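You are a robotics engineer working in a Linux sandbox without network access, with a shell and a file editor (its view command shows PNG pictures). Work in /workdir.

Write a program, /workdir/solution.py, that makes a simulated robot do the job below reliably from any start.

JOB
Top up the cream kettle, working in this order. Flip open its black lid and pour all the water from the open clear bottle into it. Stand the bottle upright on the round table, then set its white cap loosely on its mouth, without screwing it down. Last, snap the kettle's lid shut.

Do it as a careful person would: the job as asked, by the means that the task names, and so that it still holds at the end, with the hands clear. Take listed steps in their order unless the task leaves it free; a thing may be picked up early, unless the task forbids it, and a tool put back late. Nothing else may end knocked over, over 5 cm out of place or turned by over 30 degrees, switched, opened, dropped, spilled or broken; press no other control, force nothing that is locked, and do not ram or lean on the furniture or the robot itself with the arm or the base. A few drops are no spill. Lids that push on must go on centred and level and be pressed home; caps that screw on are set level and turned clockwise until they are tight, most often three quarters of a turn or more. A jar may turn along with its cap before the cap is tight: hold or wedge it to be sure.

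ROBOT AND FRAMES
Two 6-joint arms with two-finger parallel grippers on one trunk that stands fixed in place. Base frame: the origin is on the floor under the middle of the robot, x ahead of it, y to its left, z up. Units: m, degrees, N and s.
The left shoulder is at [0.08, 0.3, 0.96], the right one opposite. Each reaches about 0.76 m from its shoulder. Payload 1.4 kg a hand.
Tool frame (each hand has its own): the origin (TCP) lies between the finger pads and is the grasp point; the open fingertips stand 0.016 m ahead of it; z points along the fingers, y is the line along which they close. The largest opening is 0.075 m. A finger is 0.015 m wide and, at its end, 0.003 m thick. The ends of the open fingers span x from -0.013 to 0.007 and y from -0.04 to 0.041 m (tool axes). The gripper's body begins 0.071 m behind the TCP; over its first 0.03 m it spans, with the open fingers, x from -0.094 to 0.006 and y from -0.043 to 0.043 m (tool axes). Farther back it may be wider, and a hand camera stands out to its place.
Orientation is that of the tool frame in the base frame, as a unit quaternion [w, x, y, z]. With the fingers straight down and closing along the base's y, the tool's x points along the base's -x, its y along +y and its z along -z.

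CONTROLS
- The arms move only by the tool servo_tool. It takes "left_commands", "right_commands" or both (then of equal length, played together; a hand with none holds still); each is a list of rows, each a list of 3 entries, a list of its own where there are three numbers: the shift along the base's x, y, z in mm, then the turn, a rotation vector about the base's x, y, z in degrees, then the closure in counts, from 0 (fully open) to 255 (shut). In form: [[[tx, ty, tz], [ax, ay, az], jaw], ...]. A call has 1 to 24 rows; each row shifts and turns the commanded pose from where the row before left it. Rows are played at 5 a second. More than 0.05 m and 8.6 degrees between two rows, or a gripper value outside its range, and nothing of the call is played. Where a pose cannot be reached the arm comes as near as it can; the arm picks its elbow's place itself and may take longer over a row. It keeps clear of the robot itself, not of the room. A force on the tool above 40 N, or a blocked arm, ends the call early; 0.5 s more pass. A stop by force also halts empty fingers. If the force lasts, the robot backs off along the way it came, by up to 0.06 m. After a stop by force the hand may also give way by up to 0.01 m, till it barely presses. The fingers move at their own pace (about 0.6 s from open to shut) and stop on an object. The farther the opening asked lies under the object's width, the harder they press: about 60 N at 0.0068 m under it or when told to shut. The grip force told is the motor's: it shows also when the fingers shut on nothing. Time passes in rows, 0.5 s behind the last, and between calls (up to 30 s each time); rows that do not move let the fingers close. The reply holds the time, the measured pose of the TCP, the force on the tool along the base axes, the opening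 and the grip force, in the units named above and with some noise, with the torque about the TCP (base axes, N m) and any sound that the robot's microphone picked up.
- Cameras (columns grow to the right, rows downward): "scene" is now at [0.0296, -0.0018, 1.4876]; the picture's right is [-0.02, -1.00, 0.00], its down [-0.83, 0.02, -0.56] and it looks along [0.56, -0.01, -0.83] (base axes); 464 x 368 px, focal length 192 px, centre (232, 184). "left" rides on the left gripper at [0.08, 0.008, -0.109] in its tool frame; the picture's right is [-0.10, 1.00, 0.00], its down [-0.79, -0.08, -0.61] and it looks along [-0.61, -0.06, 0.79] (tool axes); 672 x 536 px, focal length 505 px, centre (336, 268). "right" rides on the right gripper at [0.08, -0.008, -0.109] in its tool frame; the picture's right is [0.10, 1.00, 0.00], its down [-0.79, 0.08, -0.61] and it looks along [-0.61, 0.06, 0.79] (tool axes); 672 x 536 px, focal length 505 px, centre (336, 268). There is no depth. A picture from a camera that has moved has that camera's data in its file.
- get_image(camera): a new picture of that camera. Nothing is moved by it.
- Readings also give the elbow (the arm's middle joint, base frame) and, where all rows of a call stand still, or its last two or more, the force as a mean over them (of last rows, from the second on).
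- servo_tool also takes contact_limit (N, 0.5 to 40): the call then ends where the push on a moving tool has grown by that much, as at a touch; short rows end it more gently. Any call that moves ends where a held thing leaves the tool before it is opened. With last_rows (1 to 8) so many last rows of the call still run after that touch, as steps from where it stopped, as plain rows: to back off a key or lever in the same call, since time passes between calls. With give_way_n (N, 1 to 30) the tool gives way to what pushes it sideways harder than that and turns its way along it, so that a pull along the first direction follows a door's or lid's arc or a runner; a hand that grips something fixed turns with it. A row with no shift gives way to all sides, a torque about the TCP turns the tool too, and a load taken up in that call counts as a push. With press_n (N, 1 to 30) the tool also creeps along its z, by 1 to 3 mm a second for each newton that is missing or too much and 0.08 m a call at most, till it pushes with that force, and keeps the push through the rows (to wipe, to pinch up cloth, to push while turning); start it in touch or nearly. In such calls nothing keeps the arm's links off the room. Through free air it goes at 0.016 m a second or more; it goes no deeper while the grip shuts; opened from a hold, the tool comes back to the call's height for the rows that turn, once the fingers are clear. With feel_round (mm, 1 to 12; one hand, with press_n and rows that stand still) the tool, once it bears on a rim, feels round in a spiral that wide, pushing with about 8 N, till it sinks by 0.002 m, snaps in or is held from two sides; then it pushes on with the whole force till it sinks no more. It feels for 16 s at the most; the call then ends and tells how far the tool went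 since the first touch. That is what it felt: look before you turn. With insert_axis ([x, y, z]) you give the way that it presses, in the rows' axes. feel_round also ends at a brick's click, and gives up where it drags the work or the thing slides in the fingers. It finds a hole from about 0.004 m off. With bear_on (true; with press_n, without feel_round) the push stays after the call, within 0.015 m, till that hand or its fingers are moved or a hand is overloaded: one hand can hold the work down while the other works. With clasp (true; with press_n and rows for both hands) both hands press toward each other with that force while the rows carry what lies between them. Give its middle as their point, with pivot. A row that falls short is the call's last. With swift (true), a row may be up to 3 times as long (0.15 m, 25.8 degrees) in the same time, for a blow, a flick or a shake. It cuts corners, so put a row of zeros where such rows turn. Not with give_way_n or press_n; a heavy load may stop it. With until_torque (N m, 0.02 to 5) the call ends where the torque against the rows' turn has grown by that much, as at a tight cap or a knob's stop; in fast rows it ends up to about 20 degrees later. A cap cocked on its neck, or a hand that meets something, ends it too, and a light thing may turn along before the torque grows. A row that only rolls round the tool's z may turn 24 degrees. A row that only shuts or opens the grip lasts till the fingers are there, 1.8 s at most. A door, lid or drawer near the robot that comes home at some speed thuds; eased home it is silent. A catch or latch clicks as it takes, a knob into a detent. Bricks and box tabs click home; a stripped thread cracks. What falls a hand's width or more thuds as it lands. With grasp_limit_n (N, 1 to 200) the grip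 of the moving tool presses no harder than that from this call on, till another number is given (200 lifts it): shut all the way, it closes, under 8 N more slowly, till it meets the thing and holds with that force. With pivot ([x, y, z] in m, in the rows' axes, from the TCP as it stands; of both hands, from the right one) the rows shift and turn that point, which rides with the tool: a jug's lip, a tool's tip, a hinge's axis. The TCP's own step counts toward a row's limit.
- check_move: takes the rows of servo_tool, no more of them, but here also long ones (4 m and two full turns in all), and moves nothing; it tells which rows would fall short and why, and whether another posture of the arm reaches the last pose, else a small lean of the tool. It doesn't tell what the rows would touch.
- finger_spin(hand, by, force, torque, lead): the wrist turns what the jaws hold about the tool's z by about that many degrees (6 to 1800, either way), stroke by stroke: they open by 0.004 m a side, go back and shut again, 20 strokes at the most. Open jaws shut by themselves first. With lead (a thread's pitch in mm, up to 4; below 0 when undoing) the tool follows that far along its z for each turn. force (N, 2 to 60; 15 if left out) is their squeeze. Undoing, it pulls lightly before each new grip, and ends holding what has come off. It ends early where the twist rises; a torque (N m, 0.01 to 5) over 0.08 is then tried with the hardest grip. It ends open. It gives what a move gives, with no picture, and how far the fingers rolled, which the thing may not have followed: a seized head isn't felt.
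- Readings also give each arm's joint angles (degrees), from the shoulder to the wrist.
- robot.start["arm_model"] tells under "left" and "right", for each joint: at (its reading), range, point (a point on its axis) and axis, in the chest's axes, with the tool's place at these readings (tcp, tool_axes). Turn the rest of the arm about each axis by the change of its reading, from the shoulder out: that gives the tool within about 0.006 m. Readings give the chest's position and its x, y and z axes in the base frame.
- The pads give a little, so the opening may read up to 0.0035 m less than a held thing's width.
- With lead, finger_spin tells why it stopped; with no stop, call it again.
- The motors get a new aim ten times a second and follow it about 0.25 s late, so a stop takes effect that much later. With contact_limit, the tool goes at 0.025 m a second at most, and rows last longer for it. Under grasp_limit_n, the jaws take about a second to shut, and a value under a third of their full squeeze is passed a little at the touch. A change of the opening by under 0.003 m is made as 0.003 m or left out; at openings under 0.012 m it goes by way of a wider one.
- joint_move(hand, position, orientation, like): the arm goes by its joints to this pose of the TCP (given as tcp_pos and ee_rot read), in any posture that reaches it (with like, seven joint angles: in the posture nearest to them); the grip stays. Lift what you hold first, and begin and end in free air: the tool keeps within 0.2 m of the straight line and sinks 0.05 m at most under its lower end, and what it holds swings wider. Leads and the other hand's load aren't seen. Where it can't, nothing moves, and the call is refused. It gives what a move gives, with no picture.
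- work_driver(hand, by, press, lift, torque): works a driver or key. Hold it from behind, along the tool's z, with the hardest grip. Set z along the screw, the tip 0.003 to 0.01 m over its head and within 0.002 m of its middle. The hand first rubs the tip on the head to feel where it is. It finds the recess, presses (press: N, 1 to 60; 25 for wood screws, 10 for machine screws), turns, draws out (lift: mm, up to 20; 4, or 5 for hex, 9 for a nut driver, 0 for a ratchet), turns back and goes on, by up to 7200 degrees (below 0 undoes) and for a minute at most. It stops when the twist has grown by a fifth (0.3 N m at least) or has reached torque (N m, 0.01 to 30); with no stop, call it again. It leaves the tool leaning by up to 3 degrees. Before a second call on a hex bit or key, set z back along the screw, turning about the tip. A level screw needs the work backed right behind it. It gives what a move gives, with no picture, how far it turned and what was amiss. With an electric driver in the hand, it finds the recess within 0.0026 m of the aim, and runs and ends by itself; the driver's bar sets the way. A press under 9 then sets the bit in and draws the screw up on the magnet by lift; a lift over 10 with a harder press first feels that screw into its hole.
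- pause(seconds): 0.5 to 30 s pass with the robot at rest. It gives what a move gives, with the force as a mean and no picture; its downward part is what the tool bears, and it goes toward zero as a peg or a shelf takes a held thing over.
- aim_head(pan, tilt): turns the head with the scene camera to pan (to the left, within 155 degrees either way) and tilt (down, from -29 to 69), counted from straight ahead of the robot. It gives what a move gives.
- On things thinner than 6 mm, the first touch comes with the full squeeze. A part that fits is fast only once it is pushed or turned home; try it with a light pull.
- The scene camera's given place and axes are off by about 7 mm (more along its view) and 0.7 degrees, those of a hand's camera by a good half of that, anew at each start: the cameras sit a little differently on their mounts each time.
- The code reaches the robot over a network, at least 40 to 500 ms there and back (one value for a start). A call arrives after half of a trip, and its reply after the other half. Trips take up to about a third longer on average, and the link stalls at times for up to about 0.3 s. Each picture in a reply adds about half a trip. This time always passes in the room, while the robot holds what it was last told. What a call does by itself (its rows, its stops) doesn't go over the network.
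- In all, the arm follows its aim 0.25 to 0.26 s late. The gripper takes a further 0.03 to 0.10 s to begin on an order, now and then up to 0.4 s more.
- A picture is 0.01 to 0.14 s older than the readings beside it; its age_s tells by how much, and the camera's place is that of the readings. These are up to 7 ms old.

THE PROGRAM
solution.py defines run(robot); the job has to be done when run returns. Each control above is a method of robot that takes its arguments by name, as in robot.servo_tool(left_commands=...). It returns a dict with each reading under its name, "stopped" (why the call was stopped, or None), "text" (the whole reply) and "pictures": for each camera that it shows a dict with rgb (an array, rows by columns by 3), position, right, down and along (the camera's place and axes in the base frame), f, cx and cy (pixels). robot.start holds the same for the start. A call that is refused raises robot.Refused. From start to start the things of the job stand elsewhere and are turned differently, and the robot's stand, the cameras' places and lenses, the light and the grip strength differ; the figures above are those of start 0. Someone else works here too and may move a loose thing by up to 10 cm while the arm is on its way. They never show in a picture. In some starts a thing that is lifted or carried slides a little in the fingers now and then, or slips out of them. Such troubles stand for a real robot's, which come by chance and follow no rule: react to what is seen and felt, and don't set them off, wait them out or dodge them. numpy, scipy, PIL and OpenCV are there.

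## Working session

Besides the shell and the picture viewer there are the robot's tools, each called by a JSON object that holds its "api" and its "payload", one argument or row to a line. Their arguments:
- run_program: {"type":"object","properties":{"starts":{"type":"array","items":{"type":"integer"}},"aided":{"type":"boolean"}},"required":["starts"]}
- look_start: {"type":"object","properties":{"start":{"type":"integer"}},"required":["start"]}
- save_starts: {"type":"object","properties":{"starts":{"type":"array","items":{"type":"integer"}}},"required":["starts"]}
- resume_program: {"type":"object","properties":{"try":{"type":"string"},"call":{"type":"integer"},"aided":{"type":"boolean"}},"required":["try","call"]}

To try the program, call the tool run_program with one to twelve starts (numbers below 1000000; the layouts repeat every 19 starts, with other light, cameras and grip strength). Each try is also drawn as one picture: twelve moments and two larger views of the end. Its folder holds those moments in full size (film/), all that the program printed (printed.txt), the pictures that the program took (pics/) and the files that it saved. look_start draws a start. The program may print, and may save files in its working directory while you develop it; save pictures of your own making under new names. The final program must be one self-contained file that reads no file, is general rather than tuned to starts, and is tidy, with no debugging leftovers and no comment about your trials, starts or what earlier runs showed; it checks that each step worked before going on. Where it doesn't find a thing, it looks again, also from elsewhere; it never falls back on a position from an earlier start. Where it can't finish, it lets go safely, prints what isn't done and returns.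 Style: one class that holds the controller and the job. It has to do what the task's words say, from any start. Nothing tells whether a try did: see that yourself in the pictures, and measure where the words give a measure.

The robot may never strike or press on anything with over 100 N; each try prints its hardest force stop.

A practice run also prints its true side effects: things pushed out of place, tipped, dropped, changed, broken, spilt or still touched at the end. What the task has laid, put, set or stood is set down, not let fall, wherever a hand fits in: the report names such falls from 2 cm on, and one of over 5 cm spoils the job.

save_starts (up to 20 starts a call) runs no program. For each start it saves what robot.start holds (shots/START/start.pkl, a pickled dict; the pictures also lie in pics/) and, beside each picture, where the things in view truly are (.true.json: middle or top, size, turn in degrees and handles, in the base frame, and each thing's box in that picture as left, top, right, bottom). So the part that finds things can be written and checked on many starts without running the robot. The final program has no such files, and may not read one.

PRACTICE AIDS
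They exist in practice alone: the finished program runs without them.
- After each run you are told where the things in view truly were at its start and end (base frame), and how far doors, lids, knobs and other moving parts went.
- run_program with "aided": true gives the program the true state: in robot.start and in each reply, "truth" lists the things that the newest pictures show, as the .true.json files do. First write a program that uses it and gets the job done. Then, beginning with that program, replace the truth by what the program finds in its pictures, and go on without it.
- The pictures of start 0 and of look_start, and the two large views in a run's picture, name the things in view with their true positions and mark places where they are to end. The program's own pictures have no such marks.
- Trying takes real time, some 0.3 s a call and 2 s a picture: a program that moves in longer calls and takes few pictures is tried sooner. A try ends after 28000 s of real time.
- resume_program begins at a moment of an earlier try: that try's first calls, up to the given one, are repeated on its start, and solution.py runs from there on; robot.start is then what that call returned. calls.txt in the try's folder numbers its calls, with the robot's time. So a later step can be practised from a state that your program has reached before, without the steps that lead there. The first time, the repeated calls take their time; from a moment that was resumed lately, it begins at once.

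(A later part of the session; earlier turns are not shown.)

```bash
cd /workdir && cat src/c_move.py
```

```text
    # ------------------------------------------------------------ planning and moving

    def solve(self, hand, poses):
        """The true joint angles for true tool poses, and the room that they leave."""
        q, room = inverse(hand, poses @ inv(self.mean[hand + "_slack"]))
        read = q - np.degrees(self.mean[hand + "_joints"])
        return q, np.minimum(room, np.minimum(read - LOWEST, HIGHEST - read).min(-1))

    def held(self, hand):
        return next((name for name, holder in self.holder.items() if holder == hand), None)

    def free_hand(self):
        """A hand that holds nothing; of two, the one nearer to the kettle."""
        return min((hand for hand in SIDE if not self.held(hand)),
                   key=lambda hand: norm(self.pose("kettle")[:3, 3] - arm_base(hand)))

    def balls(self, hand, opening=None, fingertips=True):
        """The balls that fill a hand and what it holds, in its tool frame."""
        balls, name = hand_balls(self.state[hand + "_width"] if opening is None else opening, fingertips), self.held(hand)
        return np.vstack([balls, carried(name, self.mean[name])]) if name else balls

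    def clearance(self, hand, q, balls, ignore=(), moved=None):
        """How near an arm comes to anything, for each of its postures."""
        poses, other = {**self.frames(), **(moved or {})}, OTHER[hand]
        centres, radii = arm_balls(hand, q, balls)
        x, y, z = np.moveaxis(centres, -1, 0)
        gaps = [poses["table"][0, 3] + WALL - x, np.maximum.reduce([x - STAND[0], np.abs(y) - STAND[1], z - STAND[2]])]
        gaps += [distance_to(name, apply(inv(poses[name]), centres)) for name in self.known + ["knob"] * ("lid" in self.known)
                 if name not in ignore and self.holder.get(name) not in SIDE]
        return np.minimum((np.minimum.reduce(gaps) - radii).min(-1), gaps_between(
            (centres, radii), arm_balls(other, self.true_joints(other), self.balls(other))) - 0.008)

    def play(self, hand, commands, **options):
        """Play poses, given as the arm reads them, as rows."""
        for first in range(0, len(commands), 24):
            poses = np.concatenate([[self.command[hand]], commands[first:first + 24]])
            turns = np.degrees(untwist(poses[1:] @ inv(poses[:-1]))[:, 3:])
            rows = [[shift.tolist(), spin.tolist(), self.jaw[hand]]
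                    for shift, spin in zip(1000 * np.diff(poses[:, :3, 3], axis=0), turns)]
            before = self.read[hand]
            self.note(self.robot.servo_tool(**{hand + "_commands": rows}, **options))
            distance, angle = apart(before, self.read[hand])
            self.loosen(hand, np.exp(-distance / 0.15 - angle / 40))
            self.command[hand] = self.read[hand] if self.state["stopped"] else poses[-1]
            self.heard += str(self.state.get("heard") or "")
            if self.state["stopped"]:
                raise Failure(f"the {hand} hand was stopped ({self.state['stopped']})")

    def lag(self, hand, q):
        """How far the true joint angles are expected to lie from the commanded ones."""
        return np.degrees(self.mean[hand + "_joints"]) + self.trim[hand] + self.load[hand] * COMPLIANCE * levers(hand, q)

    def posture(self, hand):
        """The true joint angles that the arm has been told to take."""
        q = inverse(hand, self.command[hand])[0]
        return q + self.lag(hand, q)

    def aim(self, hand):
        """The true pose that the tool has been told to take."""
        return forward(hand, self.posture(hand)) @ self.mean[hand + "_slack"]

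    def shortfall(self, hand):
        """How far the joints lie from where they were expected."""
        return inverse(hand, self.read[hand])[0] + np.degrees(self.mean[hand + "_joints"]) - self.posture(hand)

    def weigh(self, hand):
        """Update the weight in a hand from how far its arm sags."""
        arms = levers(hand, self.joints(hand))
        self.load[hand] = np.clip(self.load[hand] + arms @ self.shortfall(hand) / (arms @ (COMPLIANCE * arms)), -1, 6)
        return self.load[hand]

    def follow(self, hand, path, step=0.035, degrees=7.0, **options):
        """Move through true joint angles, starting and ending gently."""
        path = np.vstack([inverse(hand, self.command[hand])[0], path - self.lag(hand, path - self.lag(hand, path))])
        poses = forward(hand, path)
        distance, angle = apart(poses[:-1], poses[1:])
        effort = np.r_[0, np.cumsum(np.maximum(distance / step, angle / degrees) + 1e-6)]
        count = int(effort[-1] + 3)
        speeds = np.minimum(np.minimum(np.arange(count), np.arange(count)[::-1]) / 3 + 1 / 3, 1)
        marks = effort[-1] * np.cumsum(speeds) / speeds.sum()
        self.play(hand, forward(hand, np.array([np.interp(marks, effort, joint) for joint in path.T]).T), **options)

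    def sweep(self, hand, poses, step=0.01, degrees=4.0, **options):
        """Move the tool straight from one true pose to the next."""
        poses = [self.aim(hand), *poses]
        path, room = self.solve(hand, np.concatenate([between(a, b) for a, b in zip(poses, poses[1:])]))
        if room.min() < min(0, room[0] - 1):
            raise Failure("a move is out of reach")
        self.follow(hand, path, step, degrees, **options)

    def settle(self, hand, goal, within=0.002, tries=3):
        """Make up for the friction of the joints until the tool is at a true pose."""
        for _ in range(tries):
            distance, angle = apart(self.pose(hand), goal)
            if distance < within and angle < 1:
                break
            self.trim[hand] = np.clip(self.trim[hand] + 0.8 * self.shortfall(hand), -3, 3)
            self.sweep(hand, [goal])

    def nudge(self, hand, shift, spin=np.zeros(3)):
        """Shift and turn the tool's aim a little, along and about the base's axes."""
        aim = self.aim(hand)
        self.sweep(hand, [frame(aim[:3, 3] + shift, Rotation.from_rotvec(spin).as_matrix() @ aim[:3, :3])])

    def back_off(self, hand):
        """Draw a hand that is close to something back or up, whichever clears it better."""
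        balls = self.balls(hand)
        if self.clearance(hand, self.true_joints(hand), balls) < 0.025:
            up, back = np.array([(0.005, 0.07), (0.025, 0.06), (0.045, 0.03), (0.05, 0)][3 * bool(self.held(hand)):]).T
            ways = frame(up[:, None] * Z) @ self.pose(hand) @ frame(-back[:, None] * Z)
            q, room = self.solve(hand, ways)
            if room.max() > 0:
                self.sweep(hand, [ways[np.argmax(self.clearance(hand, q, balls) - (room <= 0))]], 0.012)

    def grip(self, hand, opening, force=200):
        self.jaw[hand] = int(round(255 * (1 - opening / OPENING)))
        self.play(hand, [self.command[hand]] * 2, grasp_limit_n=force)
        return self.state[hand + "_width"]

    def stretch(self, hand, a, b, upright):
        """Postures from a to b, and the room that they leave."""
        if upright:
            return self.solve(hand, between(*forward(hand, [a, b]) @ self.mean[hand + "_slack"], 0.015, 5))
        count = int(np.abs(b - a).max() / 2.5) + 2
        return a + (b - a) * np.linspace(0, 1, count)[1:, None], np.full(count - 1, 99.0)

    def route(self, hand, goal):
        """A clear path to the joint angles; what the hand holds stays upright."""
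        start, balls, upright = self.posture(hand), self.balls(hand), self.held(hand) is not None
        gaps = self.clearance(hand, np.array([start, goal]), balls)
        ends, random = forward(hand, [start, goal]), np.random.default_rng(0)

        def clear(a, b, wanted):
            path, room = self.stretch(hand, a, b, upright)
            if room.min() < 1:
                return None
            distance, angle = apart(forward(hand, path)[:, None], ends)
            needed = np.minimum((gaps - 0.004 + 0.15 * distance + 0.0003 * angle).min(-1), wanted)
            return path if (self.clearance(hand, path, balls) > needed).all() else None

        for wanted in (0.04, 0.025, 0.015):
            path = clear(start, goal, wanted)
            if path is not None:
                return path
            share, size = random.uniform(size=(2, 1500))
            vias = between(*ends, 0.005, 2)
            vias = vias[(share * len(vias)).astype(int)]
            shifts = (random.normal(size=(1500, 3)) * 0.12 + [-0.03, 0, 0.1]) * size[:, None]
            if not upright:
                vias = vias @ turn(Y, random.normal(size=1500) * 30 * size)
            vias = frame(vias[:, :3, 3] + shifts, (turn(Z, random.normal(size=1500) * 30 * size) @ vias)[:, :3, :3])
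            vias, room = self.solve(hand, vias)
            vias = vias[room > 5][:400]
            vias = vias[self.clearance(hand, vias, balls) > wanted]
            vias = vias[np.argsort(norm(vias - start, axis=1) + norm(goal - vias, axis=1))]
            firsts, lasts = [], []
            for via in vias[np.unique(np.geomspace(1, len(vias), 40).astype(int)) - 1] if len(vias) else []:
                first, last = clear(start, via, wanted), clear(via, goal, wanted)
                if first is not None and last is not None:
                    return np.vstack([first, last])
                firsts += [first] * (first is not None)
                lasts += [(via, last)] * (last is not None)
            for first, (via, last) in product(firsts[:6], lasts[:6]):
                middle = clear(first[-1], via, wanted)
                if middle is not None:
                    return np.vstack([first, middle, last])
        raise Failure(f"the {hand} hand has no clear way")

    def travel(self, hand, goal):
        path = self.route(hand, self.solve(hand, goal)[0])
        self.trim[hand] = np.zeros(6)
        self.follow(hand, path, *((0.022, 5) if self.held(hand) else (0.04, 7.5)))

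    def park(self, hand):
        if np.abs(self.posture(hand) - PARKED[hand]).max() > 6:
            self.travel(hand, forward(hand, PARKED[hand]))

    def viewpoints(self, hand, point, distance, name=None):
        """Clear tool poses from which the hand's camera sees a point, the handiest first."""
        yaw, pitch, away, row = grid(range(-60, 61, 12), range(35, 90, 8), (1, 1.25, 1.6), (130, 190))
        tools = tool_pose(np.zeros(3), bearing(point - arm_base(hand)) + yaw, pitch)
        cameras = tools @ self.given[hand] @ self.mean[hand + "_mount"]
        sight = unit(cameras[:, :3, 2] + cameras[:, :3, 1] * (row[:, None] - 268) / 505)
        eyes = point - sight * distance * away[:, None]
        tools[:, :3, 3] = eyes - cameras[:, :3, 3]
        q, room = self.solve(hand, tools)
        cost = (np.abs(q - self.posture(hand)).max(1) / 200 + np.abs(pitch - 67) / 60 + 2 * (away - 1)
                + 30 * np.maximum([0.23, TABLE_TOP + 0.11] - eyes[:, ::2], 0).sum(1))
        usable = np.flatnonzero(room > 8)
        usable = usable[self.clearance(hand, q[usable], self.balls(hand)) > 0.04]
        rays = point - sight[usable, None] * distance * np.linspace(0.15, 1, 15)[:, None]
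        for other in self.standing():
            if other != name:
                cost[usable] += 2 * (distance_to(other, apply(inv(self.pose(other)), rays)) < 0.03).any(1)
        if len(usable):
            other = OTHER[hand]
            arm = arm_balls(other, self.true_joints(other), hand_balls(OPENING))
            cost[usable] += 2 * np.clip(1 - gaps_between((rays[:, 2:], np.zeros(13)), arm) / 0.03, 0, 1)
        return tools[usable[np.argsort(cost[usable])]]

    def look_at(self, hand, name, point, distance, choice=0, radius=0.13):
        """Look at a point with a hand's camera; tells whether the thing was seen."""
        places = self.viewpoints(hand, point, distance, name)
        if not len(places):
            return False
        self.travel(hand, places[min(choice, len(places) - 1)])
        return self.look(hand, name, radius).get(name, 0) > FOUND[name] - 0.05

    def inspect(self, hand, name, height, distance):
        """Look at a thing with a hand's camera, from other places if it doesn't show."""
        for attempt in range(3):
            point = apply(self.pose(name), height * Z)
            if self.look_at(hand, name, point, distance * (1 + 0.2 * attempt), 12 * attempt):
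                return
        raise Failure(f"the {name} is not to be seen")

    def unmoved(self, name, planned):
        """The pose of a thing, provided that it is still about where a plan took it to be."""
        distance, angle = apart(planned, self.pose(name))
        if distance > 0.02 or angle > 10:
            raise Failure(f"the {name} has been moved")
        return self.pose(name)

    def approach(self, name, plan, steps):
        """Close in on a plan's grasp, looking from each of the distances on the way."""
        hand, grasp = plan.hand, plan.poses[1]
        for back in [*steps, 0]:
            goal = self.unmoved(name, plan.base) @ grasp @ frame(-back * Z)
            if back == steps[0]:
                self.travel(hand, goal)
            else:
                self.sweep(hand, [goal], 0.01)
                self.settle(hand, goal, *((0.003, 1) if back else (0.002, 3)))
            if back and not set(parts(name)) & set(self.look(hand, name)):
                raise Failure(f"the {name} is not in front of the hand")
```

```bash
cd /workdir && cat -n src/d_job.py | sed -n 1,250p
```

```text
     1	
     2	    # ------------------------------------------------------------ finding the things
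     3	
     4	    def survey(self):
     5	        """Lift the hands out of the view, then find the table and the things on it."""
     6	        if not self.known:
     7	            for hand in SIDE:
     8	                self.match(self.picture(hand), [hand])
     9	                self.sweep(hand, [tool_pose(self.pose(hand)[:3, 3] + [-0.03, 0.04 * SIDE[hand], 0.1], 0, 80)], 0.04, 7)
    10	                self.follow(hand, self.stretch(hand, self.posture(hand), PARKED[hand], False)[0])
    11	        for pan, tilt in ((0, 50), (-15, 42), (15, 58)):
    12	            self.note(self.robot.aim_head(pan=pan, tilt=tilt))
    13	            view, self.known, scores = self.picture("scene"), [], []
    14	            for name in FOUND:
    15	                score, place = self.search(view, name, (0.6, 0, 0) if name == "table" else self.mean["table"][:3, 3], 0.3)
    16	                self.stand(name, place, 15)
    17	                scores.append(score / FOUND[name])
    18	            self.set_lid(0)
    19	            if min(scores[:2]) > 0.8:
    20	                self.match(view, self.known)
    21	                return self.find(self.standing())
    22	        raise Failure("the table with the kettle is not to be seen")
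    23	
    24	    def find(self, names):
    25	        """Make sure of standing things with the hands' cameras, searching the whole table if need be."""
    26	        corners = self.pose("table")[:3, 3] + np.insert(arc(0, 0.17, 210, 510, 6), 2, 0, 1)
    27	        for name in names:
    28	            for attempt, corner in enumerate([None, None, *corners]):
    29	                point = apply(self.pose(name), EXTENT[name][0]) if corner is None else corner
    30	                hand = min((hand for hand in SIDE if not self.held(hand)), key=lambda hand: norm(point - arm_base(hand)))
    31	                if not self.held(OTHER[hand]):
    32	                    self.park(OTHER[hand])
    33	                if self.look_at(hand, name, point, 0.34, 12 * (attempt == 1), 2 * TABLE_RADIUS):
    34	                    break
    35	            else:
    36	                raise Failure(f"the {name} is not to be found")
    37	
    38	    # ------------------------------------------------------------ the lid
    39	
    40	    def ranked(self, hand, poses, base, merit, gap, strict=True):
    41	        """Plans (poses in a base frame, postures, merit) for those ways that the arm can go, the best first."""
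    42	        q, room = self.solve(hand, poses)
    43	        usable = np.flatnonzero(room.min(1) > (3 if strict else -6))
    44	        if not len(usable):
    45	            return []
    46	        gaps = gap(q[usable])
    47	        merit = merit[usable] + np.minimum(room[usable].min(1) / 15, 1) + 2 * np.minimum(gaps, 1)
    48	        return [SimpleNamespace(hand=hand, base=base, poses=inv(base) @ poses[usable[i]], q=q[usable[i]], merit=merit[i],
    49	                                row=usable[i])
    50	                for i in np.argsort(-merit) if gaps[i] > 0.3 or not strict]
    51	
    52	    def knob_plans(self, hand, last, pivots):
    53	        """Ways to pinch the knob and turn with the lid up to an angle."""
    54	        kettle = self.pose("kettle")
    55	        knob, share = apply(kettle, KNOB), np.linspace(0, 1, int(last / 12) + 2)
    56	        yaw, pitch, pivot = grid(range(-72, 73, 6), range(8, 60, 6), pivots)
    57	        lids = kettle @ lid_turn(last * share)
    58	        pinches = tool_pose(knob, bearing(knob - arm_base(hand)) + yaw[:, None],
    59	                            np.maximum(pitch[:, None] + pivot[:, None] * share, 6)) @ frame((0.001, 0, -0.007))
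    60	        poses = lids @ inv(kettle) @ pinches
    61	        away = frame(0.015 * lids[-1, :3, 2]) @ poses[:, -1:] @ frame(-0.06 * Z)
    62	        poses = np.concatenate([poses[:, :1] @ frame(-0.06 * Z), poses, away], 1)
    63	        lids, balls = lids[[0, *range(len(share)), -1]], hand_balls(0.05)
    64	        return self.ranked(
    65	            hand, poses, kettle, -np.abs(pitch - 26) / 100 - np.abs(pivot) / 60 - np.abs(yaw) / 500,
    66	            lambda q: self.clearance(hand, q, balls[balls[:, 2] < -0.03], ["knob"], {"lid": lids}).min(1) / 0.015)
    67	
    68	    def push_plans(self, hand, angles, points, backs, clear):
    69	        """Ways to keep the shut fingertips at points that ride with the lid; the first poses touch nothing."""
    70	        kettle, balls = self.pose("kettle"), hand_balls(0)
    71	        yaw, pitch, roll, which = grid(range(-60, 61, 10), (5, 15, 25, 40), range(-90, 91, 45), range(len(points)))
    72	        lids = kettle @ lid_turn(np.array(angles))
    73	        tips = (lids @ frame(points[which.astype(int)]))[..., :3, 3]
    74	        poses = tool_pose(tips, bearing(kettle[:3, 3] - arm_base(hand)) + yaw[:, None], pitch[:, None], roll[:, None])
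    75	        moved = {"lid": lids, "knob": lids}
    76	
    77	        def gap(q):
    78	            return np.minimum.reduce([self.clearance(hand, q, balls, ["lid", "knob"]).min(1) / 0.012,
    79	                                      self.clearance(hand, q, balls[balls[:, 2] < -0.045], (), moved).min(1) / 0.012,
    80	                                      self.clearance(hand, q, balls, (), moved)[:, :clear].min(1) / 0.007])
    81	
    82	        return self.ranked(hand, poses @ frame(-(0.016 + np.array(backs))[:, None] * Z), kettle,
    83	                           -np.abs(roll) / 900 - np.abs(yaw) / 500 - np.abs(points[which.astype(int), 0, 1]) * 5, gap)
    84	
    85	    def plan_opening(self):
    86	        """One hand turns the lid all the way if it can; else it lifts the lid for the other to push."""
    87	        options = [SimpleNamespace(merit=plan.merit + 0.3, pull=plan, push=None)
    88	                   for hand in SIDE for plan in self.knob_plans(hand, LID_OPEN + 8, (0, 15, 30, 45, 60))[:1]]
    89	        for hand, lift in product(SIDE, (35, 45)) if all(option.merit < 2.8 for option in options) else ():
    90	            points = np.array([[(-0.015, y, LID_PLUG - under) for under in (0.018, 0.018, 0.012, 0.008, 0.006, 0.012)]
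    91	                               for y in (0, -0.02, 0.02)])
    92	            pushes = self.push_plans(OTHER[hand], (lift, lift, 57, 70, LID_OPEN + 6, LID_OPEN), points,
    93	                                     (0.06, 0, 0, 0, 0, 0.06), 2)[:100]
    94	            for plan in self.knob_plans(hand, lift, (0,))[:30] if pushes else ():
    95	                balls = arm_balls(OTHER[hand], np.array([push.q[:2] for push in pushes]), hand_balls(0))
    96	                gaps = np.minimum(*[gaps_between(balls, arm_balls(hand, q, hand_balls(0.05))).min(1) for q in plan.q[-2:]])
    97	                options += [SimpleNamespace(merit=plan.merit + push.merit + 2 * min(gap / 0.03, 1) - 5, pull=plan, push=push)
    98	                            for push, gap in zip(pushes, gaps) if gap > 0.012]
    99	        option = best(options, "the lid is out of reach")
   100	        return option.pull, option.push
   101	
   102	    def lid_is_open(self, hand):
   103	        """Look whether the lid is open or shut, and keep the angle that fits the pictures."""
   104	        lead = 0.0
   105	        for attempt in range(4):
   106	            expected = self.lid_angle()
   107	            if attempt % 2 or not self.look_at(hand, "kettle", apply(self.pose("kettle"), 0.17 * Z), 0.33, 12 * attempt):
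   108	                self.park(hand)
   109	                self.look("scene", "kettle")
   110	            for angle, sign in ((0, -1), (LID_OPEN, 1)):
   111	                self.set_lid(angle, 2)
   112	                lead += sign * self.fit(self.view, ["lid"]).scores["lid"]
   113	            self.set_lid(expected if abs(lead) < 0.3 else LID_OPEN * (lead > 0))
   114	            if abs(lead) >= 0.3:
   115	                return lead > 0
   116	        raise Failure("the lid is not to be seen")
   117	
   118	    def open_lid(self):
   119	        if self.lid_angle() > 0 and self.lid_is_open(self.free_hand()):
   120	            return
   121	        pull, push = self.plan_opening()
   122	        hand = pull.hand
   123	        if push:
   124	            self.park(hand)
   125	            self.inspect(push.hand, "kettle", 0.12, 0.34)
   126	        self.park(OTHER[hand])
   127	        self.inspect(hand, "kettle", 0.12, 0.34)
   128	        self.approach("kettle", pull, (0.07, 0.03))
   129	        kettle = self.pose("kettle")
   130	        if not 0.017 < self.grip(hand, 0, 20) < 0.028:
   131	            raise Failure("the knob is not between the fingers")
   132	        self.set_lid(apart(pull.poses[1], pull.poses[-2])[1] if push else LID_OPEN)
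   133	        self.sweep(hand, kettle @ pull.poses[2:-1])
   134	        if push:
   135	            self.settle(hand, kettle @ pull.poses[-2], 0.003, 2)
   136	            self.grip(push.hand, 0)
   137	            self.travel(push.hand, kettle @ push.poses[0])
   138	            self.settle(push.hand, kettle @ push.poses[0], 0.003, 1)
   139	            self.sweep(push.hand, kettle @ push.poses[1:2])
   140	            self.settle(push.hand, kettle @ push.poses[1], 0.003, 1)
   141	        self.grip(hand, 0.05)
   142	        self.sweep(hand, kettle @ pull.poses[-1:], 0.015)
   143	        if push:
   144	            self.park(hand)
   145	            self.set_lid(LID_OPEN)
   146	            self.sweep(push.hand, kettle @ push.poses[2:-1], 0.008)
   147	            self.sweep(push.hand, kettle @ push.poses[-1:], 0.015)
   148	            self.grip(push.hand, OPENING)
   149	        self.grip(hand, OPENING)
   150	        self.doubt("kettle", (2, 2, 0, 0, 0, 1))
   151	        if not self.lid_is_open((push or pull).hand):
   152	            raise Failure("the lid has not stayed open")
   153	
   154	    def shut_lid(self):
   155	        """Push the lid past its balance, from where it snaps shut by itself."""
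   156	        top = LID_DOME[-1, 1]
   157	        points = np.array([[(x, y, top + above) for above in (0.025, 0.004, 0.002, 0.004, 0.05)]
   158	                           for x, y in ((-0.025, -0.025), (-0.025, 0.025), (-0.012, -0.04), (-0.012, 0.04))])
   159	        for hand in SIDE:
   160	            self.park(hand)
   161	        plan = best([plan for hand in SIDE for plan in self.push_plans(
   162	            hand, (LID_OPEN, LID_OPEN, 68, 52, 52), points, (0, 0, 0, 0, 0.03), 1)[:1]], "the open lid is out of reach")
   163	        hand = plan.hand
   164	        if not self.lid_is_open(hand):
   165	            return
   166	        kettle = self.unmoved("kettle", plan.base)
   167	        self.grip(hand, 0)
   168	        self.travel(hand, kettle @ plan.poses[0])
   169	        self.settle(hand, kettle @ plan.poses[0], 0.003, 1)
   170	        self.heard = ""
   171	        self.sweep(hand, kettle @ plan.poses[1:], 0.008)
   172	        self.set_lid(0 if "click" in self.heard else LID_OPEN)
   173	        self.grip(hand, OPENING)
   174	        if self.lid_is_open(hand):
   175	            raise Failure("the lid is still open")
   176	
   177	    # ------------------------------------------------------------ picking up and setting down
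   178	
   179	    def grasp_plans(self, hand, name, place, grasp, ignore=(), strict=True):
   180	        """Ways to reach a grasp on a round thing at a place, from behind and from above."""
   181	        yaw, balls = np.arange(-75.0, 76, 5), hand_balls(OPENING)
   182	        heading = bearing(place[:3, 3] - arm_base(hand)) + yaw - bearing(grasp[:3, 2])
   183	        grasps = frame(place[:3, 3]) @ turn(Z, heading) @ grasp
   184	        poses = np.stack([grasps @ frame(-0.09 * Z), grasps, frame(0.05 * Z) @ grasps], 1)
   185	
   186	        def gap(q):
   187	            return np.minimum(self.clearance(hand, q, balls, [name, "table", *ignore]),
   188	                              self.clearance(hand, q, balls[balls[:, 2] < -0.035], [name, *ignore])).min(1) / 0.02
   189	
   190	        return self.ranked(hand, poses, place, -(yaw / 90) ** 2, gap, strict)
   191	
   192	    def take(self, hand, name, force):
   193	        """Shut the fingers on a round thing, which centres it between them; then it rides with the hand."""
   194	        if abs(self.grip(hand, 0, force) - WIDTH[name] + 0.001) > 0.005:
   195	            raise Failure(f"the {name} is not between the fingers")
   196	        hold = inv(self.pose(hand)) @ self.pose(name)
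   197	        self.holder[name] = hand
   198	        self.put(name, frame(hold[:3, 3] * [1, 0, 1]) @ turn(Y, bearing(hold[[2, 0], 2])), (2, 1, 2, 0.7, 1.5, 0))
   199	
   200	    def allow_for_sliding(self, name):
   201	        self.doubt(name, (3, 0.5, 4, 0.7, 4, 0), inv(self.mean[name])[:3, 3])
   202	
   203	    def carry_pose(self, name, place, height=0.0):
   204	        """The pose of the tool that puts a held thing at a height over a place."""
   205	        return frame(height * Z) @ place @ inv(self.mean[name])
   206	
   207	    def hover(self, name, place, height, within):
   208	        """Bring a held thing down to a height over a place, steering it on the way.
   209	
   210	        It never goes back up, as the joints' friction would then throw it off."""
   211	        hand = self.holder[name]
   212	        for _ in range(12):
   213	            goal, tool = self.carry_pose(name, place, height), self.pose(hand)
   214	            shift, spin = goal[:3, 3] - tool[:3, 3], untwist(goal @ inv(tool))[3:]
   215	            if shift[2] > -0.003 and norm(shift[:2]) < within and norm(spin) < np.radians(1.5):
   216	                break
   217	            self.nudge(hand, np.minimum(shift * [0.9, 0.9, 0.6], [1, 1, 0]), 0.6 * spin)
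   218	
   219	    def lower(self, name, place):
   220	        """Let a held thing straight down until it sinks no more, and take the pressure off again."""
   221	        hand, stalls, height = self.holder[name], 0, self.pose(name)[2, 3] - place[2, 3]
   222	        while stalls < (2 if height < 0.003 else 4):
   223	            if height < -0.025:
   224	                raise Failure(f"the {name} finds no support")
   225	            self.nudge(hand, -0.004 * Z)
   226	            before, height = height, self.pose(name)[2, 3] - place[2, 3]
   227	            stalls = stalls + 1 if before - height < 0.001 else 0
   228	        self.sweep(hand, [self.pose(hand)])
   229	
   230	    def let_go(self, name, support=None):
   231	        """Open the fingers and back away from a thing that rests on the table or on a support."""
   232	        hand, pose = self.holder[name], self.pose(name)
   233	        self.holder[name], self.load[hand] = support, 0.0
   234	        if support:
   235	            self.put(name, inv(self.pose(support)) @ pose, (2, 2, 2, 3, 3, 0))
   236	        else:
   237	            self.stand(name, pose, 4)
   238	        self.grip(hand, OPENING)
   239	        self.sweep(hand, [frame(0.01 * Z) @ self.pose(hand) @ frame(-0.075 * Z)], 0.012)
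   240	
   241	    def free_spot(self, name):
   242	        """A place on the table for a held thing that leaves room for what is still to do."""
   243	        hand, centre = self.holder[name], self.pose("table")[:3, 3]
   244	        spots = grid(*[np.arange(-0.18, 0.19, 0.03)] * 2, [0]).T
   245	        spots = centre + spots[norm(spots, axis=1) < 0.185]
   246	        gaps = np.array([distance_to(other, apply(inv(self.pose(other)), spots + 0.01 * Z)) for other in self.standing()])
   247	        reach = sum(np.abs(norm((spots - arm_base(side))[:, :2], axis=1) - 0.5) for side in (hand, "left", "right"))
   248	        merit, options = 2 * np.minimum(gaps / 0.14, 1).sum(0) - 2 * reach, []
   249	        for i in [i for i in np.argsort(-merit) if gaps[:, i].min() > 0.065][:36:2]:
   250	            for plan in self.grasp_plans(hand, name, frame(spots[i]), inv(self.mean[name]), strict=False)[:1]:
```

```bash
cd /workdir && cat -n src/d_job.py | sed -n 250,480p
```

```text
   250	            for plan in self.grasp_plans(hand, name, frame(spots[i]), inv(self.mean[name]), strict=False)[:1]:
   251	                capping = self.cap_plans(frame(spots[i] + CAP_SEAT * Z)) if name == "bottle" else []
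   252	                plan.merit += merit[i] + max((pick.merit for pick in capping), default=0)
   253	                options.append(plan)
   254	        plan = best(options, f"there is no free place for the {name}")
   255	        return plan.base @ plan.poses[1] @ self.mean[name]
   256	
   257	    def set_down(self, name):
   258	        hand, place = self.holder[name], self.free_spot(name)
   259	        self.travel(hand, self.carry_pose(name, place, 0.05))
   260	        self.weigh(hand)
   261	        if name == "bottle":
   262	            self.watch_bottle()
   263	        self.hover(name, place, 0.012, 0.004)
   264	        self.lower(name, place)
   265	        self.let_go(name)
   266	
   267	    # ------------------------------------------------------------ the bottle
   268	
   269	    def pour_plan(self, hand, grasp):
   270	        """The best way to tip the bottle, held at a grasp in its frame, with its lip over the kettle's mouth."""
   271	        kettle, random = self.pose("kettle"), np.random.default_rng(0)
   272	        balls = np.vstack([hand_balls(WIDTH["bottle"]), carried("bottle", inv(grasp))])
   273	        low, high = np.array([(-80, 80), (-140, 140), (-60, 60), (-60, 60), (-0.018, 0.018), (0, 0.03), (114, 126)]).T
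   274	        tries, share = random.uniform(low, high, (3000, 7)), np.array([0, 0, 0.2, 0.65, 0.85, 1])
   275	        for spread in (0.1, 0.06, 0.04, 0.02, 0):
   276	            yaw, spin, swing, roll, aside, rise, last = tries.T[..., None]
   277	            tilts = POUR[:, 0] + (last - POUR[-1, 0]) * [0, 0, 0, 0, 0.5, 1]
   278	            lips = np.stack(np.broadcast_arrays(-POUR[:, 1], aside * share, KETTLE_RIM + POUR[:, 2] + rise * share), -1)
   279	            heading = bearing(kettle[:3, 3] - arm_base(hand)) + yaw - spin + swing * share
   280	            bottles = (frame(kettle[:3, 3]) @ turn(Z, heading) @ frame(lips) @ turn(Y, tilts)
   281	                       @ frame((-MOUTH_RADIUS, 0, -BOTTLE_HEIGHT)) @ turn(Z, spin + roll * share - bearing(grasp[:3, 2])))
   282	            cost = (swing / 130) ** 2 + (roll / 130) ** 2 + (aside / 0.035) ** 2 + (rise / 0.07) ** 2 + ((126 - last) / 22) ** 2
   283	            plans = self.ranked(hand, bottles @ grasp, kettle, -cost[:, 0],
   284	                                lambda q: self.clearance(hand, q, balls, ["bottle"]).min(1) / 0.018, spread < 0.05)
   285	            if not plans:
   286	                return None
   287	            fittest = tries[[plan.row for plan in plans[:12]]]
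   288	            tries = np.repeat(fittest, 300 // len(fittest), 0)
   289	            tries = np.vstack([fittest, np.clip(tries + random.normal(size=tries.shape) * spread * (high - low), low, high)])
   290	        return plans[0]
   291	
   292	    def pick_bottle(self):
   293	        """Take the bottle with the hand and at the height that suit the pouring best."""
   294	        options = []
   295	        for hand in SIDE:
   296	            self.park(hand)
   297	        for hand, (pitch, height) in product(SIDE, BOTTLE_GRASPS):
   298	            grasp = tool_pose(height * Z, 0, pitch) @ frame(-0.006 * Z)
   299	            for plan in self.grasp_plans(hand, "bottle", self.pose("bottle"), grasp)[:1]:
   300	                pouring = self.pour_plan(hand, grasp)
   301	                plan.merit += 2 * (pouring.merit if pouring else 0) - 10 * height
   302	                options.append(plan)
   303	        plan = best(options, "the bottle is out of reach")
   304	        self.inspect(plan.hand, "bottle", 0.09, 0.33)
   305	        self.approach("bottle", plan, (0.09, 0.05))
   306	        self.take(plan.hand, "bottle", 30)
   307	        self.load[plan.hand] = 2.5
   308	        self.sweep(plan.hand, [frame(0.05 * Z) @ self.pose(plan.hand)])
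   309	        self.weigh(plan.hand)
   310	
   311	    def watch_bottle(self):
   312	        """Measure with the free hand's camera how the bottle sits in the fingers."""
   313	        watcher = self.free_hand()
   314	        self.allow_for_sliding("bottle")
   315	        self.inspect(watcher, "bottle", 0.09, 0.3)
   316	        self.park(watcher)
   317	
   318	    def bring_to_kettle(self):
   319	        """Hold the bottle upright at the start of a way to pour; gives the poses of that way."""
   320	        hand = self.holder["bottle"]
   321	        for attempt in range(4):
   322	            plan = self.pour_plan(hand, inv(self.mean["bottle"]))
   323	            if not plan:
   324	                self.set_down("bottle")
   325	                raise Failure(f"the {hand} hand cannot pour from this grasp")
   326	            hold = self.mean["bottle"]
   327	            self.travel(hand, plan.base @ plan.poses[0])
   328	            self.weigh(hand)
   329	            self.settle(hand, plan.base @ plan.poses[0], 0.005, 1)
   330	            if not attempt:
   331	                self.watch_bottle()
   332	            seen, kettle = self.look("scene", "kettle"), self.pose("kettle")
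   333	            if "kettle" not in seen:
   334	                self.inspect(OTHER[hand], "kettle", 0.12, 0.34)
   335	                self.park(OTHER[hand])
   336	            if all(np.less(apart(a, b), (0.012, 6)).all() for a, b in ((plan.base, kettle), (hold, self.mean["bottle"]))):
   337	                return self.pose("kettle") @ plan.poses @ hold @ inv(self.mean["bottle"])
   338	        raise Failure("the kettle does not keep its place")
   339	
   340	    def tip_bottle(self, poses):
   341	        """Tip the bottle slowly, making up for the weight that it loses, and bring it upright again."""
   342	        hand, done = self.holder["bottle"], [poses[0]]
   343	        try:
   344	            for pose in np.concatenate([poses[1:2], *[between(a, b, 1, 9) for a, b in zip(poses[1:], poses[2:])]]):
   345	                self.sweep(hand, [pose], 0.01, 2.5)
   346	                done.append(pose)
   347	                self.play(hand, [self.command[hand]] * 3)
   348	                self.weigh(hand)
   349	            self.play(hand, [self.command[hand]] * 18)
   350	            return self.pose(hand)
   351	        finally:
   352	            self.sweep(hand, done[::-1], 0.02, 6)
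   353	
   354	    def pour(self):
   355	        if not self.holder["bottle"]:
   356	            self.pick_bottle()
   357	        tipped = self.tip_bottle(self.bring_to_kettle())
   358	        self.watch_bottle()
   359	        if lean(tipped @ self.mean["bottle"]) < 110:
   360	            raise Failure("the bottle has not been tipped far enough")
   361	
   362	    def stand_bottle(self):
   363	        hand = self.holder["bottle"]
   364	        if hand:
   365	            self.set_down("bottle")
   366	        self.inspect(hand or self.free_hand(), "bottle", 0.09, 0.3)
   367	
   368	    # ------------------------------------------------------------ the cap
   369	
   370	    def seat(self):
   371	        """Where the cap's foot rests when it sits loosely on the bottle."""
   372	        return self.pose("bottle") @ frame(CAP_SEAT * Z)
   373	
   374	    def cap_plans(self, seat):
   375	        """Ways to pick the cap up from which it can be set on a seat."""
   376	        picks = []
   377	        for hand, pitch in product(SIDE, (50, 58, 66, 74)):
   378	            grasp = tool_pose(0.0015 * Z, 0, pitch) @ frame(-CAP_PINCH)
   379	            for pick in self.grasp_plans(hand, "cap", self.pose("cap"), grasp, ["bottle"] * bool(self.holder["cap"]))[:1]:
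   380	                for put in self.grasp_plans(hand, "cap", seat, grasp, ["bottle"])[:1]:
   381	                    pick.merit += put.merit - abs(pitch - 66) / 60
   382	                    picks.append(pick)
   383	        return picks
   384	
   385	    def pick_cap(self):
   386	        for hand in SIDE:
   387	            self.park(hand)
   388	        plan = best(self.cap_plans(self.seat()), "the cap is out of reach")
   389	        hand = plan.hand
   390	        self.inspect(hand, "cap", 0.01, 0.25)
   391	        self.approach("cap", plan, (0.08, 0.035))
   392	        self.look(hand, "cap")
   393	        self.take(hand, "cap", 10)
   394	        self.look(hand, "cap")
   395	        self.sweep(hand, [frame(0.05 * Z) @ self.pose(hand)])
   396	
   397	    def cap_is_seated(self):
   398	        offset = inv(self.seat()) @ self.pose("cap")
   399	        return norm(offset[:2, 3]) < 0.005 and abs(offset[2, 3]) < 0.005 and lean(offset) < 7
   400	
   401	    def put_cap_on(self):
   402	        hand, bottle = self.holder["cap"], self.pose("bottle")
   403	        plan = best(self.grasp_plans(hand, "cap", self.seat(), inv(self.mean["cap"]), ["bottle"], False),
   404	                    "the bottle's mouth is out of reach")
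   405	        spin = turn(Z, bearing((plan.poses[1] @ self.mean["cap"])[:2, 0]))
   406	        self.travel(hand, self.carry_pose("cap", self.seat() @ spin, 0.06))
   407	        self.allow_for_sliding("cap")
   408	        for height, within in ((0.036, 0.003), (0.023, 0.0015), (0.015, 0.0007)):
   409	            if not {"bottle", "cap"} <= set(self.look(hand, "bottle")):
   410	                raise Failure("the cap and the bottle are not both in view")
   411	            self.unmoved("bottle", bottle)
   412	            self.hover("cap", self.seat() @ spin, height, within)
   413	        self.lower("cap", self.seat())
   414	        self.look(hand)
   415	        if not self.cap_is_seated():
   416	            raise Failure("the cap does not go on")
   417	
   418	    def cap_bottle(self):
   419	        """A cap that has gone on is never lifted again: the bottle would come with it."""
   420	        if not self.cap_is_seated():
   421	            if self.holder["cap"] not in SIDE:
   422	                self.pick_cap()
   423	            self.put_cap_on()
   424	        hand = self.holder["cap"] if self.holder["cap"] in SIDE else self.free_hand()
   425	        if self.held(hand):
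   426	            self.let_go("cap", "bottle")
   427	        self.inspect(hand, "cap", 0.0, 0.22)
   428	        if not self.cap_is_seated():
   429	            raise Failure("the cap sits askew")
   430	
   431	    # ------------------------------------------------------------ the job
   432	
   433	    def withdraw(self):
   434	        """Note what has slipped from the fingers, and get the hands out of the way."""
   435	        for hand in SIDE:
   436	            self.play(hand, [self.command[hand]] * 4)
   437	            name = self.held(hand)
   438	            if name and self.state[hand + "_width"] < WIDTH[name] - 0.012:
   439	                self.stand(name, self.pose(name), 20)
   440	                self.holder[name], self.load[hand] = None, 0.0
   441	            elif name == "cap" and self.cap_is_seated():
   442	                self.let_go("cap", "bottle")
   443	            if not self.held(hand):
   444	                self.grip(hand, OPENING)
   445	            self.back_off(hand)
   446	        for hand in SIDE:
   447	            if not self.held(hand):
   448	                self.park(hand)
   449	
   450	    def run(self):
   451	        steps = [(self.survey, "find the kettle, the bottle and its cap"), (self.open_lid, "open the kettle's lid"),
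   452	                 (self.pour, "pour the water into the kettle"), (self.stand_bottle, "stand the bottle on the table"),
   453	                 (self.cap_bottle, "set the cap on the bottle"), (self.shut_lid, "shut the kettle's lid")]
   454	        for index, (step, text) in enumerate(steps):
   455	            for attempt in range(6):
   456	                try:
   457	                    if attempt:
   458	                        self.withdraw()
   459	                        if index:
   460	                            self.find(self.standing())
   461	                    step()
   462	                    break
   463	                except (Failure, self.robot.Refused) as trouble:
   464	                    print(f"Trying to {text}: {trouble}.")
   465	            else:
   466	                print("Not done: " + "; ".join(text for _, text in steps[index:]) + ".")
   467	                break
   468	        else:
   469	            print("The kettle is topped up and shut, and the bottle stands on the table with its cap on.")
   470	        self.finish()
   471	
   472	    def finish(self):
   473	        """Set down whatever is still held and leave the hands clear."""
   474	        try:
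   475	            self.withdraw()
   476	            for name in filter(None, map(self.held, SIDE)):
   477	                self.set_down(name)
   478	            self.withdraw()
   479	        except (Failure, self.robot.Refused) as trouble:
   480	            print(f"The hands could not be cleared: {trouble}.")
```

```bash
cd /workdir && cat dev/hooks.py dev/ed.py dev/all.py dev/build.py dev/hold.py dev/snap.py dev/sim.py dev/t7.py
```

```text
# ======== dev hooks
import pickle, time, os
np.set_printoptions(precision=3, suppress=True, linewidth=160)
def truth_of(tr):
    T={t['name']:t for t in tr};o={}
    if 'second bistro table top' in T: o['table']=frame(T['second bistro table top']['top'])
    if 'kettle lid' in T and 'kettle' in T:
        l=T['kettle lid'];o['kettle']=frame(l['pivot'][:2]+[.72])@turn(Z,T['kettle']['yaw'])@frame(-HINGE*X)
    for k,n in (('bottle','berry squeeze bottle'),('cap','berry squeeze bottle cap')):
        if n in T:o[k]=frame(T[n]['centre'][:2]+[T[n]['foot_top_z'][0]])
    return o
class Spy:
    def __init__(s,robot): s.robot=robot;s.start=robot.start;s.Refused=robot.Refused;s.n=0;s.truth={};s.pic=None;s.take(robot.start);s.log=open('trace.txt','w')
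    def take(s,r):
        for t in r.get('truth') or []: s.truth[t['name']]=t
    def __getattr__(s,k):
        def f(**kw):
            r=getattr(s.robot,k)(**kw);s.n+=1;s.take(r)
            if k=='get_image': s.pic=r['pictures'][kw['camera']];s.say(f"#{s.n} pic {kw['camera']}")
            else:
                h='left' if 'left_commands' in kw or kw.get('hand')=='left' else 'right';rows=kw.get(h+'_commands',[])
                extra=[l for l in r['text'].split('\n') if not any(w in l for w in ('_tcp_pos','_ee_rot','_ft_','_width','_grip_force','_joint','_elbow','chest','head pan','clock','joints allow','truth','mean force'))]
                s.say(f"#{s.n} t{r['clock']:.1f} {k} {h} n{len(rows)} p{np.array(r[h+'_tcp_pos'])} F{np.array(r[h+'_ft_force'])} T{np.array(r[h+'_ft_torque'])} w{r[h+'_width']} g{r[h+'_grip_force']} {r['stopped'] or ''} {r.get('heard','')} {' / '.join(extra)[:300]}")
            return r
        return f
    def say(s,*a): print(*a,file=s.log,flush=True)
class Dev(KettleJob):
    def __init__(s,robot,resume=None):
        if resume: s.robot=Spy(robot);s.restore('/workdir/runs/'+resume+'.pkl')
        else: super().__init__(Spy(robot))
    def say(s,*a): s.robot.say(*a)
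    def dump(s): return pickle.loads(pickle.dumps({k:v for k,v in s.__dict__.items() if k not in('robot','snaps')}))
    def mark(s,tag):
        d=s.dump();d['n']=s.robot.n;d['truth']=s.robot.truth;pickle.dump(d,open(f'state_{tag}.pkl','wb'));s.say('==',tag,'after call',s.robot.n)
    def restore(s,path):
        d=pickle.load(open(path,'rb'));s.robot.n=d.pop('n');s.robot.truth.update(d.pop('truth',{}));s.load={h:0. for h in SIDE};s.trim={h:np.zeros(6) for h in SIDE};s.__dict__.update(d)
    def picture(s,camera):
        v=super().picture(camera);s.view=None;s.snap=None
        pickle.dump((s.dump(),camera,s.robot.pic,list(s.robot.truth.values())),open(f'snap_{s.robot.n:03d}.pkl','wb'))
        s.robot.view=v;return v
    def draw(s):
        v=s.robot.view;m=s.marks(v,s.frames(),s.known);k=2 if v.camera=='scene' else 1
        im=cv2.resize(np.array(s.robot.pic['rgb'],np.uint8),None,fx=k,fy=k,interpolation=cv2.INTER_CUBIC)
        for u,d in zip(m.pixels,m.dark): cv2.circle(im,tuple(int(round((x+.5)*k-.5)) for x in u),1,(255,0,0) if d else (0,0,255),-1)
        cv2.imwrite(f'ov_{s.robot.n:03d}_{v.camera}.jpg',im[...,::-1])
    def look(s,camera,*a,**k):
        b=s.frames();r=super().look(camera,*a,**k);P=s.frames();tr=truth_of(s.robot.truth.values())
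        s.say('   look',camera,a,' '.join(f'{n}:{x:.2f}' for n,x in r.items()),'| jump',*[f'{n} {apart(b[n],P[n])[0]*1000:.1f}/{apart(b[n],P[n])[1]:.1f}' for n in [camera]*(camera in SIDE)+s.known if apart(b[n],P[n])[0]>.001],'| err',*[f'{n}{((P[n][:3,3]-tr[n][:3,3])*1000).round()}' for n in s.known if n in tr and n!='table'],f'lid {s.lid_angle():.1f}',s.robot.truth.get('kettle lid',{}).get('now',''))
        s.draw();return r
    def off(s,hand,goal,tag=''):
        s.say('   off',tag,untwist(inv(goal)@s.pose(hand))*[1000,1000,1000,57.3,57.3,57.3],'base',(s.pose(hand)[:3,3]-goal[:3,3])*1000)
    def plan_opening(s):
        t=time.time();r=super().plan_opening();s.say('   plan',[(p.hand,round(p.merit,2),p.q[1].round(),p.q[-2].round()) for p in r if p],'%.1fs'%(time.time()-t));return r
    def settle(s,hand,goal,*a,**k):
        s.off(hand,goal,'before');super().settle(hand,goal,*a,**k);s.off(hand,goal,'after')
    def fix(s):
        tr=truth_of(s.robot.truth.values())
        for n in ('bottle','cap'):
            if n in tr and norm(s.mean[n][:3,3]-tr[n][:3,3])>.03: s.say('FIX',n);s.stand(n,tr[n],10)
def traced(name,mark=False):
    def f(s,*a,**k):
        t=time.time();s.say('>>',name,*[x for x in a if isinstance(x,str)])
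        try: r=getattr(KettleJob,name)(s,*a,**k)
        except Exception as e: s.say('!!',name,repr(e));raise
        s.say('<<',name,r if isinstance(r,(bool,np.bool_,float)) else '','%.1fs'%(time.time()-t))
        if mark: s.mark(name+str(s.robot.n))
        return r
    setattr(Dev,name,f)
for _n in 'survey open_lid pick_bottle bring_to_kettle pour stand_bottle pick_cap cap_bottle shut_lid withdraw'.split(): traced(_n,True)
for _n in 'find lid_is_open weigh set_down'.split(): traced(_n)
def _pp(s,hand,grasp):
    t=time.time();r=KettleJob.pour_plan(s,hand,grasp);s.say('   pour_plan',hand,grasp[2,3].round(3),r and round(r.merit,2),'%.1fs'%(time.time()-t));return r
Dev.pour_plan=_pp
def _seat(s):
    r=KettleJob.cap_is_seated(s);m=inv(s.seat())@s.pose('cap');s.say('   seat',m[:3,3]*1000,lean(m),r);return r
Dev.cap_is_seated=_seat
def _wb(s):
    a=s.mean['bottle'];KettleJob.watch_bottle(s);g=inv(s.mean['bottle']);s.say('   hold change',untwist(inv(a)@s.mean['bottle'])*[1000,1000,1000,57.3,57.3,57.3],'grasp',g[:3,3],'tilt',lean(s.pose('bottle')),s.robot.truth.get('berry squeeze bottle',{}).get('tilt'))
Dev.watch_bottle=_wb
def _nd(s,hand,shift,*a):
    KettleJob.nudge(s,hand,shift,*a);n=s.held(hand)
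    if n=='cap': m=inv(s.seat())@s.pose('cap');s.say('   cap at',m[:3,3]*1000,'%.1f'%lean(m))
    elif n: m=s.pose(n);s.say('   z %.1f lean %.1f'%(1000*(m[2,3]-.72),lean(m)))
Dev.nudge=_nd
def edit(name,*pairs):
    p='/workdir/src/'+name if '/' not in name else name;s=open(p).read()
    for a,b in zip(pairs[::2],pairs[1::2]):
        assert s.count(a)==1,(s.count(a),a)
        s=s.replace(a,b)
    open(p,'w').write(s)
def method(name,meth,new):
    import re
    p='/workdir/src/'+name;s=open(p).read()
    m=re.search(r'^    def '+meth+r'\(.*?(?=^    def |^    # ---|^    @|\Z)',s,re.S|re.M);assert m,meth
    tail='\n' if m.end()<len(s) and new else ''
    open(p,'w').write(s[:m.start()]+new.lstrip('\n')+tail+s[m.end():])

def run(robot):
    Dev(robot).run()
import sys,glob
src=''.join(open(f).read() for f in sorted(glob.glob('/workdir/src/[a-d]_*.py')))
if len(sys.argv)>1: src+=open('/workdir/dev/hooks.py').read()+open(sys.argv[1]).read()
else: src+='\n\ndef run(robot):\n    KettleJob(robot).run()\n'
open('/workdir/solution.py','w').write(src);compile(src,'solution.py','exec')
from snap import *
for f in sorted(glob.glob(f'/workdir/runs/{sys.argv[1]}/snap_*.pkl')):
    j=Off(f);h=j.holder['bottle']
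    if not h or j.cam=='scene': continue
    t=[t for t in j.truth if t['name']=='berry squeeze bottle'][0];k=truth_of(j.truth)
    off=j.pose('kettle')[:3,3]-k['kettle'][:3,3]
    c=np.array(t['centre'])+off;T=j.pose(h);F=inv(frame(T[:3,3])@turn(Z,bearing(T[:2,2])))
    print(f[-7:-4],j.cam,'fwd,left,up',(apply(F,c)*1000).round(),'est',(apply(F@j.pose('bottle'),.0875*Z)*1000).round(),'pitch %.1f'%(lean(T)-90),'tilt',t['tilt'],'est %.1f'%lean(j.pose('bottle')),'yaw',t['yaw'],'w',j.state[h+'_width'],j.state[h+'_grip_force'])
from sim import *
class Off(KettleJob):
        d,s.cam,s.pic,s.truth=pickle.load(open(path,'rb'));s.__dict__.update(d)
        s.robot=SimpleNamespace(get_image=lambda camera:{'pictures':{camera:s.pic}})
def rectify(job,T,xs,ys):
    """sample the picture on the plane z=0 of frame T"""
    v=read_picture(job.cam,job.pic);C=job.pose(job.cam+'_camera')
    P=np.stack(np.meshgrid(xs,ys),-1);P=np.concatenate([P,0*P[...,:1]],-1)
    u=project(v,apply(inv(C)@T,P.reshape(-1,3))).reshape(len(ys),len(xs),2).astype(np.float32)
    im=cv2.remap(np.array(job.pic['rgb'],np.uint8),u,None,cv2.INTER_CUBIC)
    im=(255*(im/255.)**.6).astype(np.uint8)
    for i,x in enumerate(xs):
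        if abs(x*100-round(x*100))<1e-6: im[::3,i]=(255,0,0) if round(x*100)%5==0 else (0,160,255)
    for i,x in enumerate(ys):
        if abs(x*100-round(x*100))<1e-6: im[i,::3]=(255,0,0) if round(x*100)%5==0 else (0,160,255)
    return im
def save(ims,out,cols,k=1.):
    ims=list(ims)+[ims[0]*0]*(-len(ims)%cols);W=np.vstack([np.hstack(ims[i:i+cols]) for i in range(0,len(ims),cols)]);cv2.imwrite(out,cv2.resize(W[...,::-1],None,fx=k,fy=k,interpolation=cv2.INTER_AREA))
def overlay(j,v,names,centre,half=90,k=4):
    m=j.marks(v,j.frames(),names);c=project(v,apply(inv(j.pose(j.cam+'_camera')),centre)).astype(int)
    im=np.pad(np.array(j.pic['rgb'],np.uint8),((300,300),(300,300),(0,0)));im=(255*(im/255.)**.7).astype(np.uint8)
    im=cv2.resize(im[c[1]+300-half:c[1]+300+half,c[0]+300-half:c[0]+300+half],None,fx=k,fy=k,interpolation=cv2.INTER_CUBIC)
    for u,n,d in zip(m.pixels,m.normals,m.dark):
        p=(u-c+half+.5)*k-.5;cv2.circle(im,tuple(p.round().astype(int).tolist()),2,(255,0,0) if d else (0,0,255),-1);cv2.line(im,tuple(p.round().astype(int).tolist()),tuple((p+n*8).round().astype(int).tolist()),(0,255,0))
    return im[::-1,::-1] if j.cam!='scene' else im
import sys,glob,json,pickle,time
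exec(''.join(open(f).read() for f in sorted(glob.glob('/workdir/src/[a-d]_*.py')))+open('/workdir/dev/hooks.py').read())
def layout(s):
    return truth_of(json.load(open(f'/workdir/shots/{s}/pics/000_scene.true.json'))['things'])
ST=pickle.load(open('/workdir/shots/0/start.pkl','rb'))
def place(job,h,q):
    P=forward(h,q);job.read[h]=job.command[h]=P;s=SIDE[h]
    job.state=dict(job.state);job.state[h+'_joint angles']=[-s*q[0],q[1],0,q[2],q[3],90+s*q[4],-s*q[5]]
def make(tr,cls=None):
    job=(cls or KettleJob)(SimpleNamespace(start=ST))
    for n in ('table','kettle','bottle','cap'):
        if n in tr: job.stand(n,tr[n],1)
    job.put('lid',np.eye(4),[0]*6)
    for h in SIDE: place(job,h,np.array([15*SIDE[h],-5,85,70,0,0.]))
    return job
from snap import *
from multiprocessing import Pool
def one(f):
    j=Off(f)
    if 'kettle' not in j.known or 'lid' not in j.known: return
    now=[t['now'] for t in j.truth if t['name']=='kettle lid'][0]
    j.load={h:0. for h in SIDE};j.trim={h:np.zeros(6) for h in SIDE}
    v=j.picture(j.cam);j.set_lid(82)
    if len(j.marks(v,j.frames(),['lid']).names)<40: return
    j.match(v,[n for n in j.known if n!='lid']);o=[]
    j.set_lid(82,1);r=j.fit(v,['lid']);m=j.marks(v,j.frames(r.change),['lid'])
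    if not len(m.names): return
    a=agreement(edge_field(v,.7*v.grain,False),m.pixels[None],m.normals,m.dark)[0];hi=m.points[:,2]>.72+.225
    return (now>40,j.cam=='scene',round(float(r.scores['lid']),2),r.counts['lid'],round(float(a[hi].mean()),2),int(hi.sum()),f[14:-4])
fs=sorted(glob.glob('/workdir/runs/01[056]*/snap*'))
R=[r for r in Pool(2).map(one,fs) if r]
for key in ((0,0),(0,1),(1,0),(1,1)):
    r=sorted([x for x in R if x[:2]==key],key=lambda x:x[4]*(1 if key[0] else -1));print('open' if key[0] else 'shut','scene' if key[1] else 'hand',len(r))
    for x in r[:7]: print('   ',x[2:])
```

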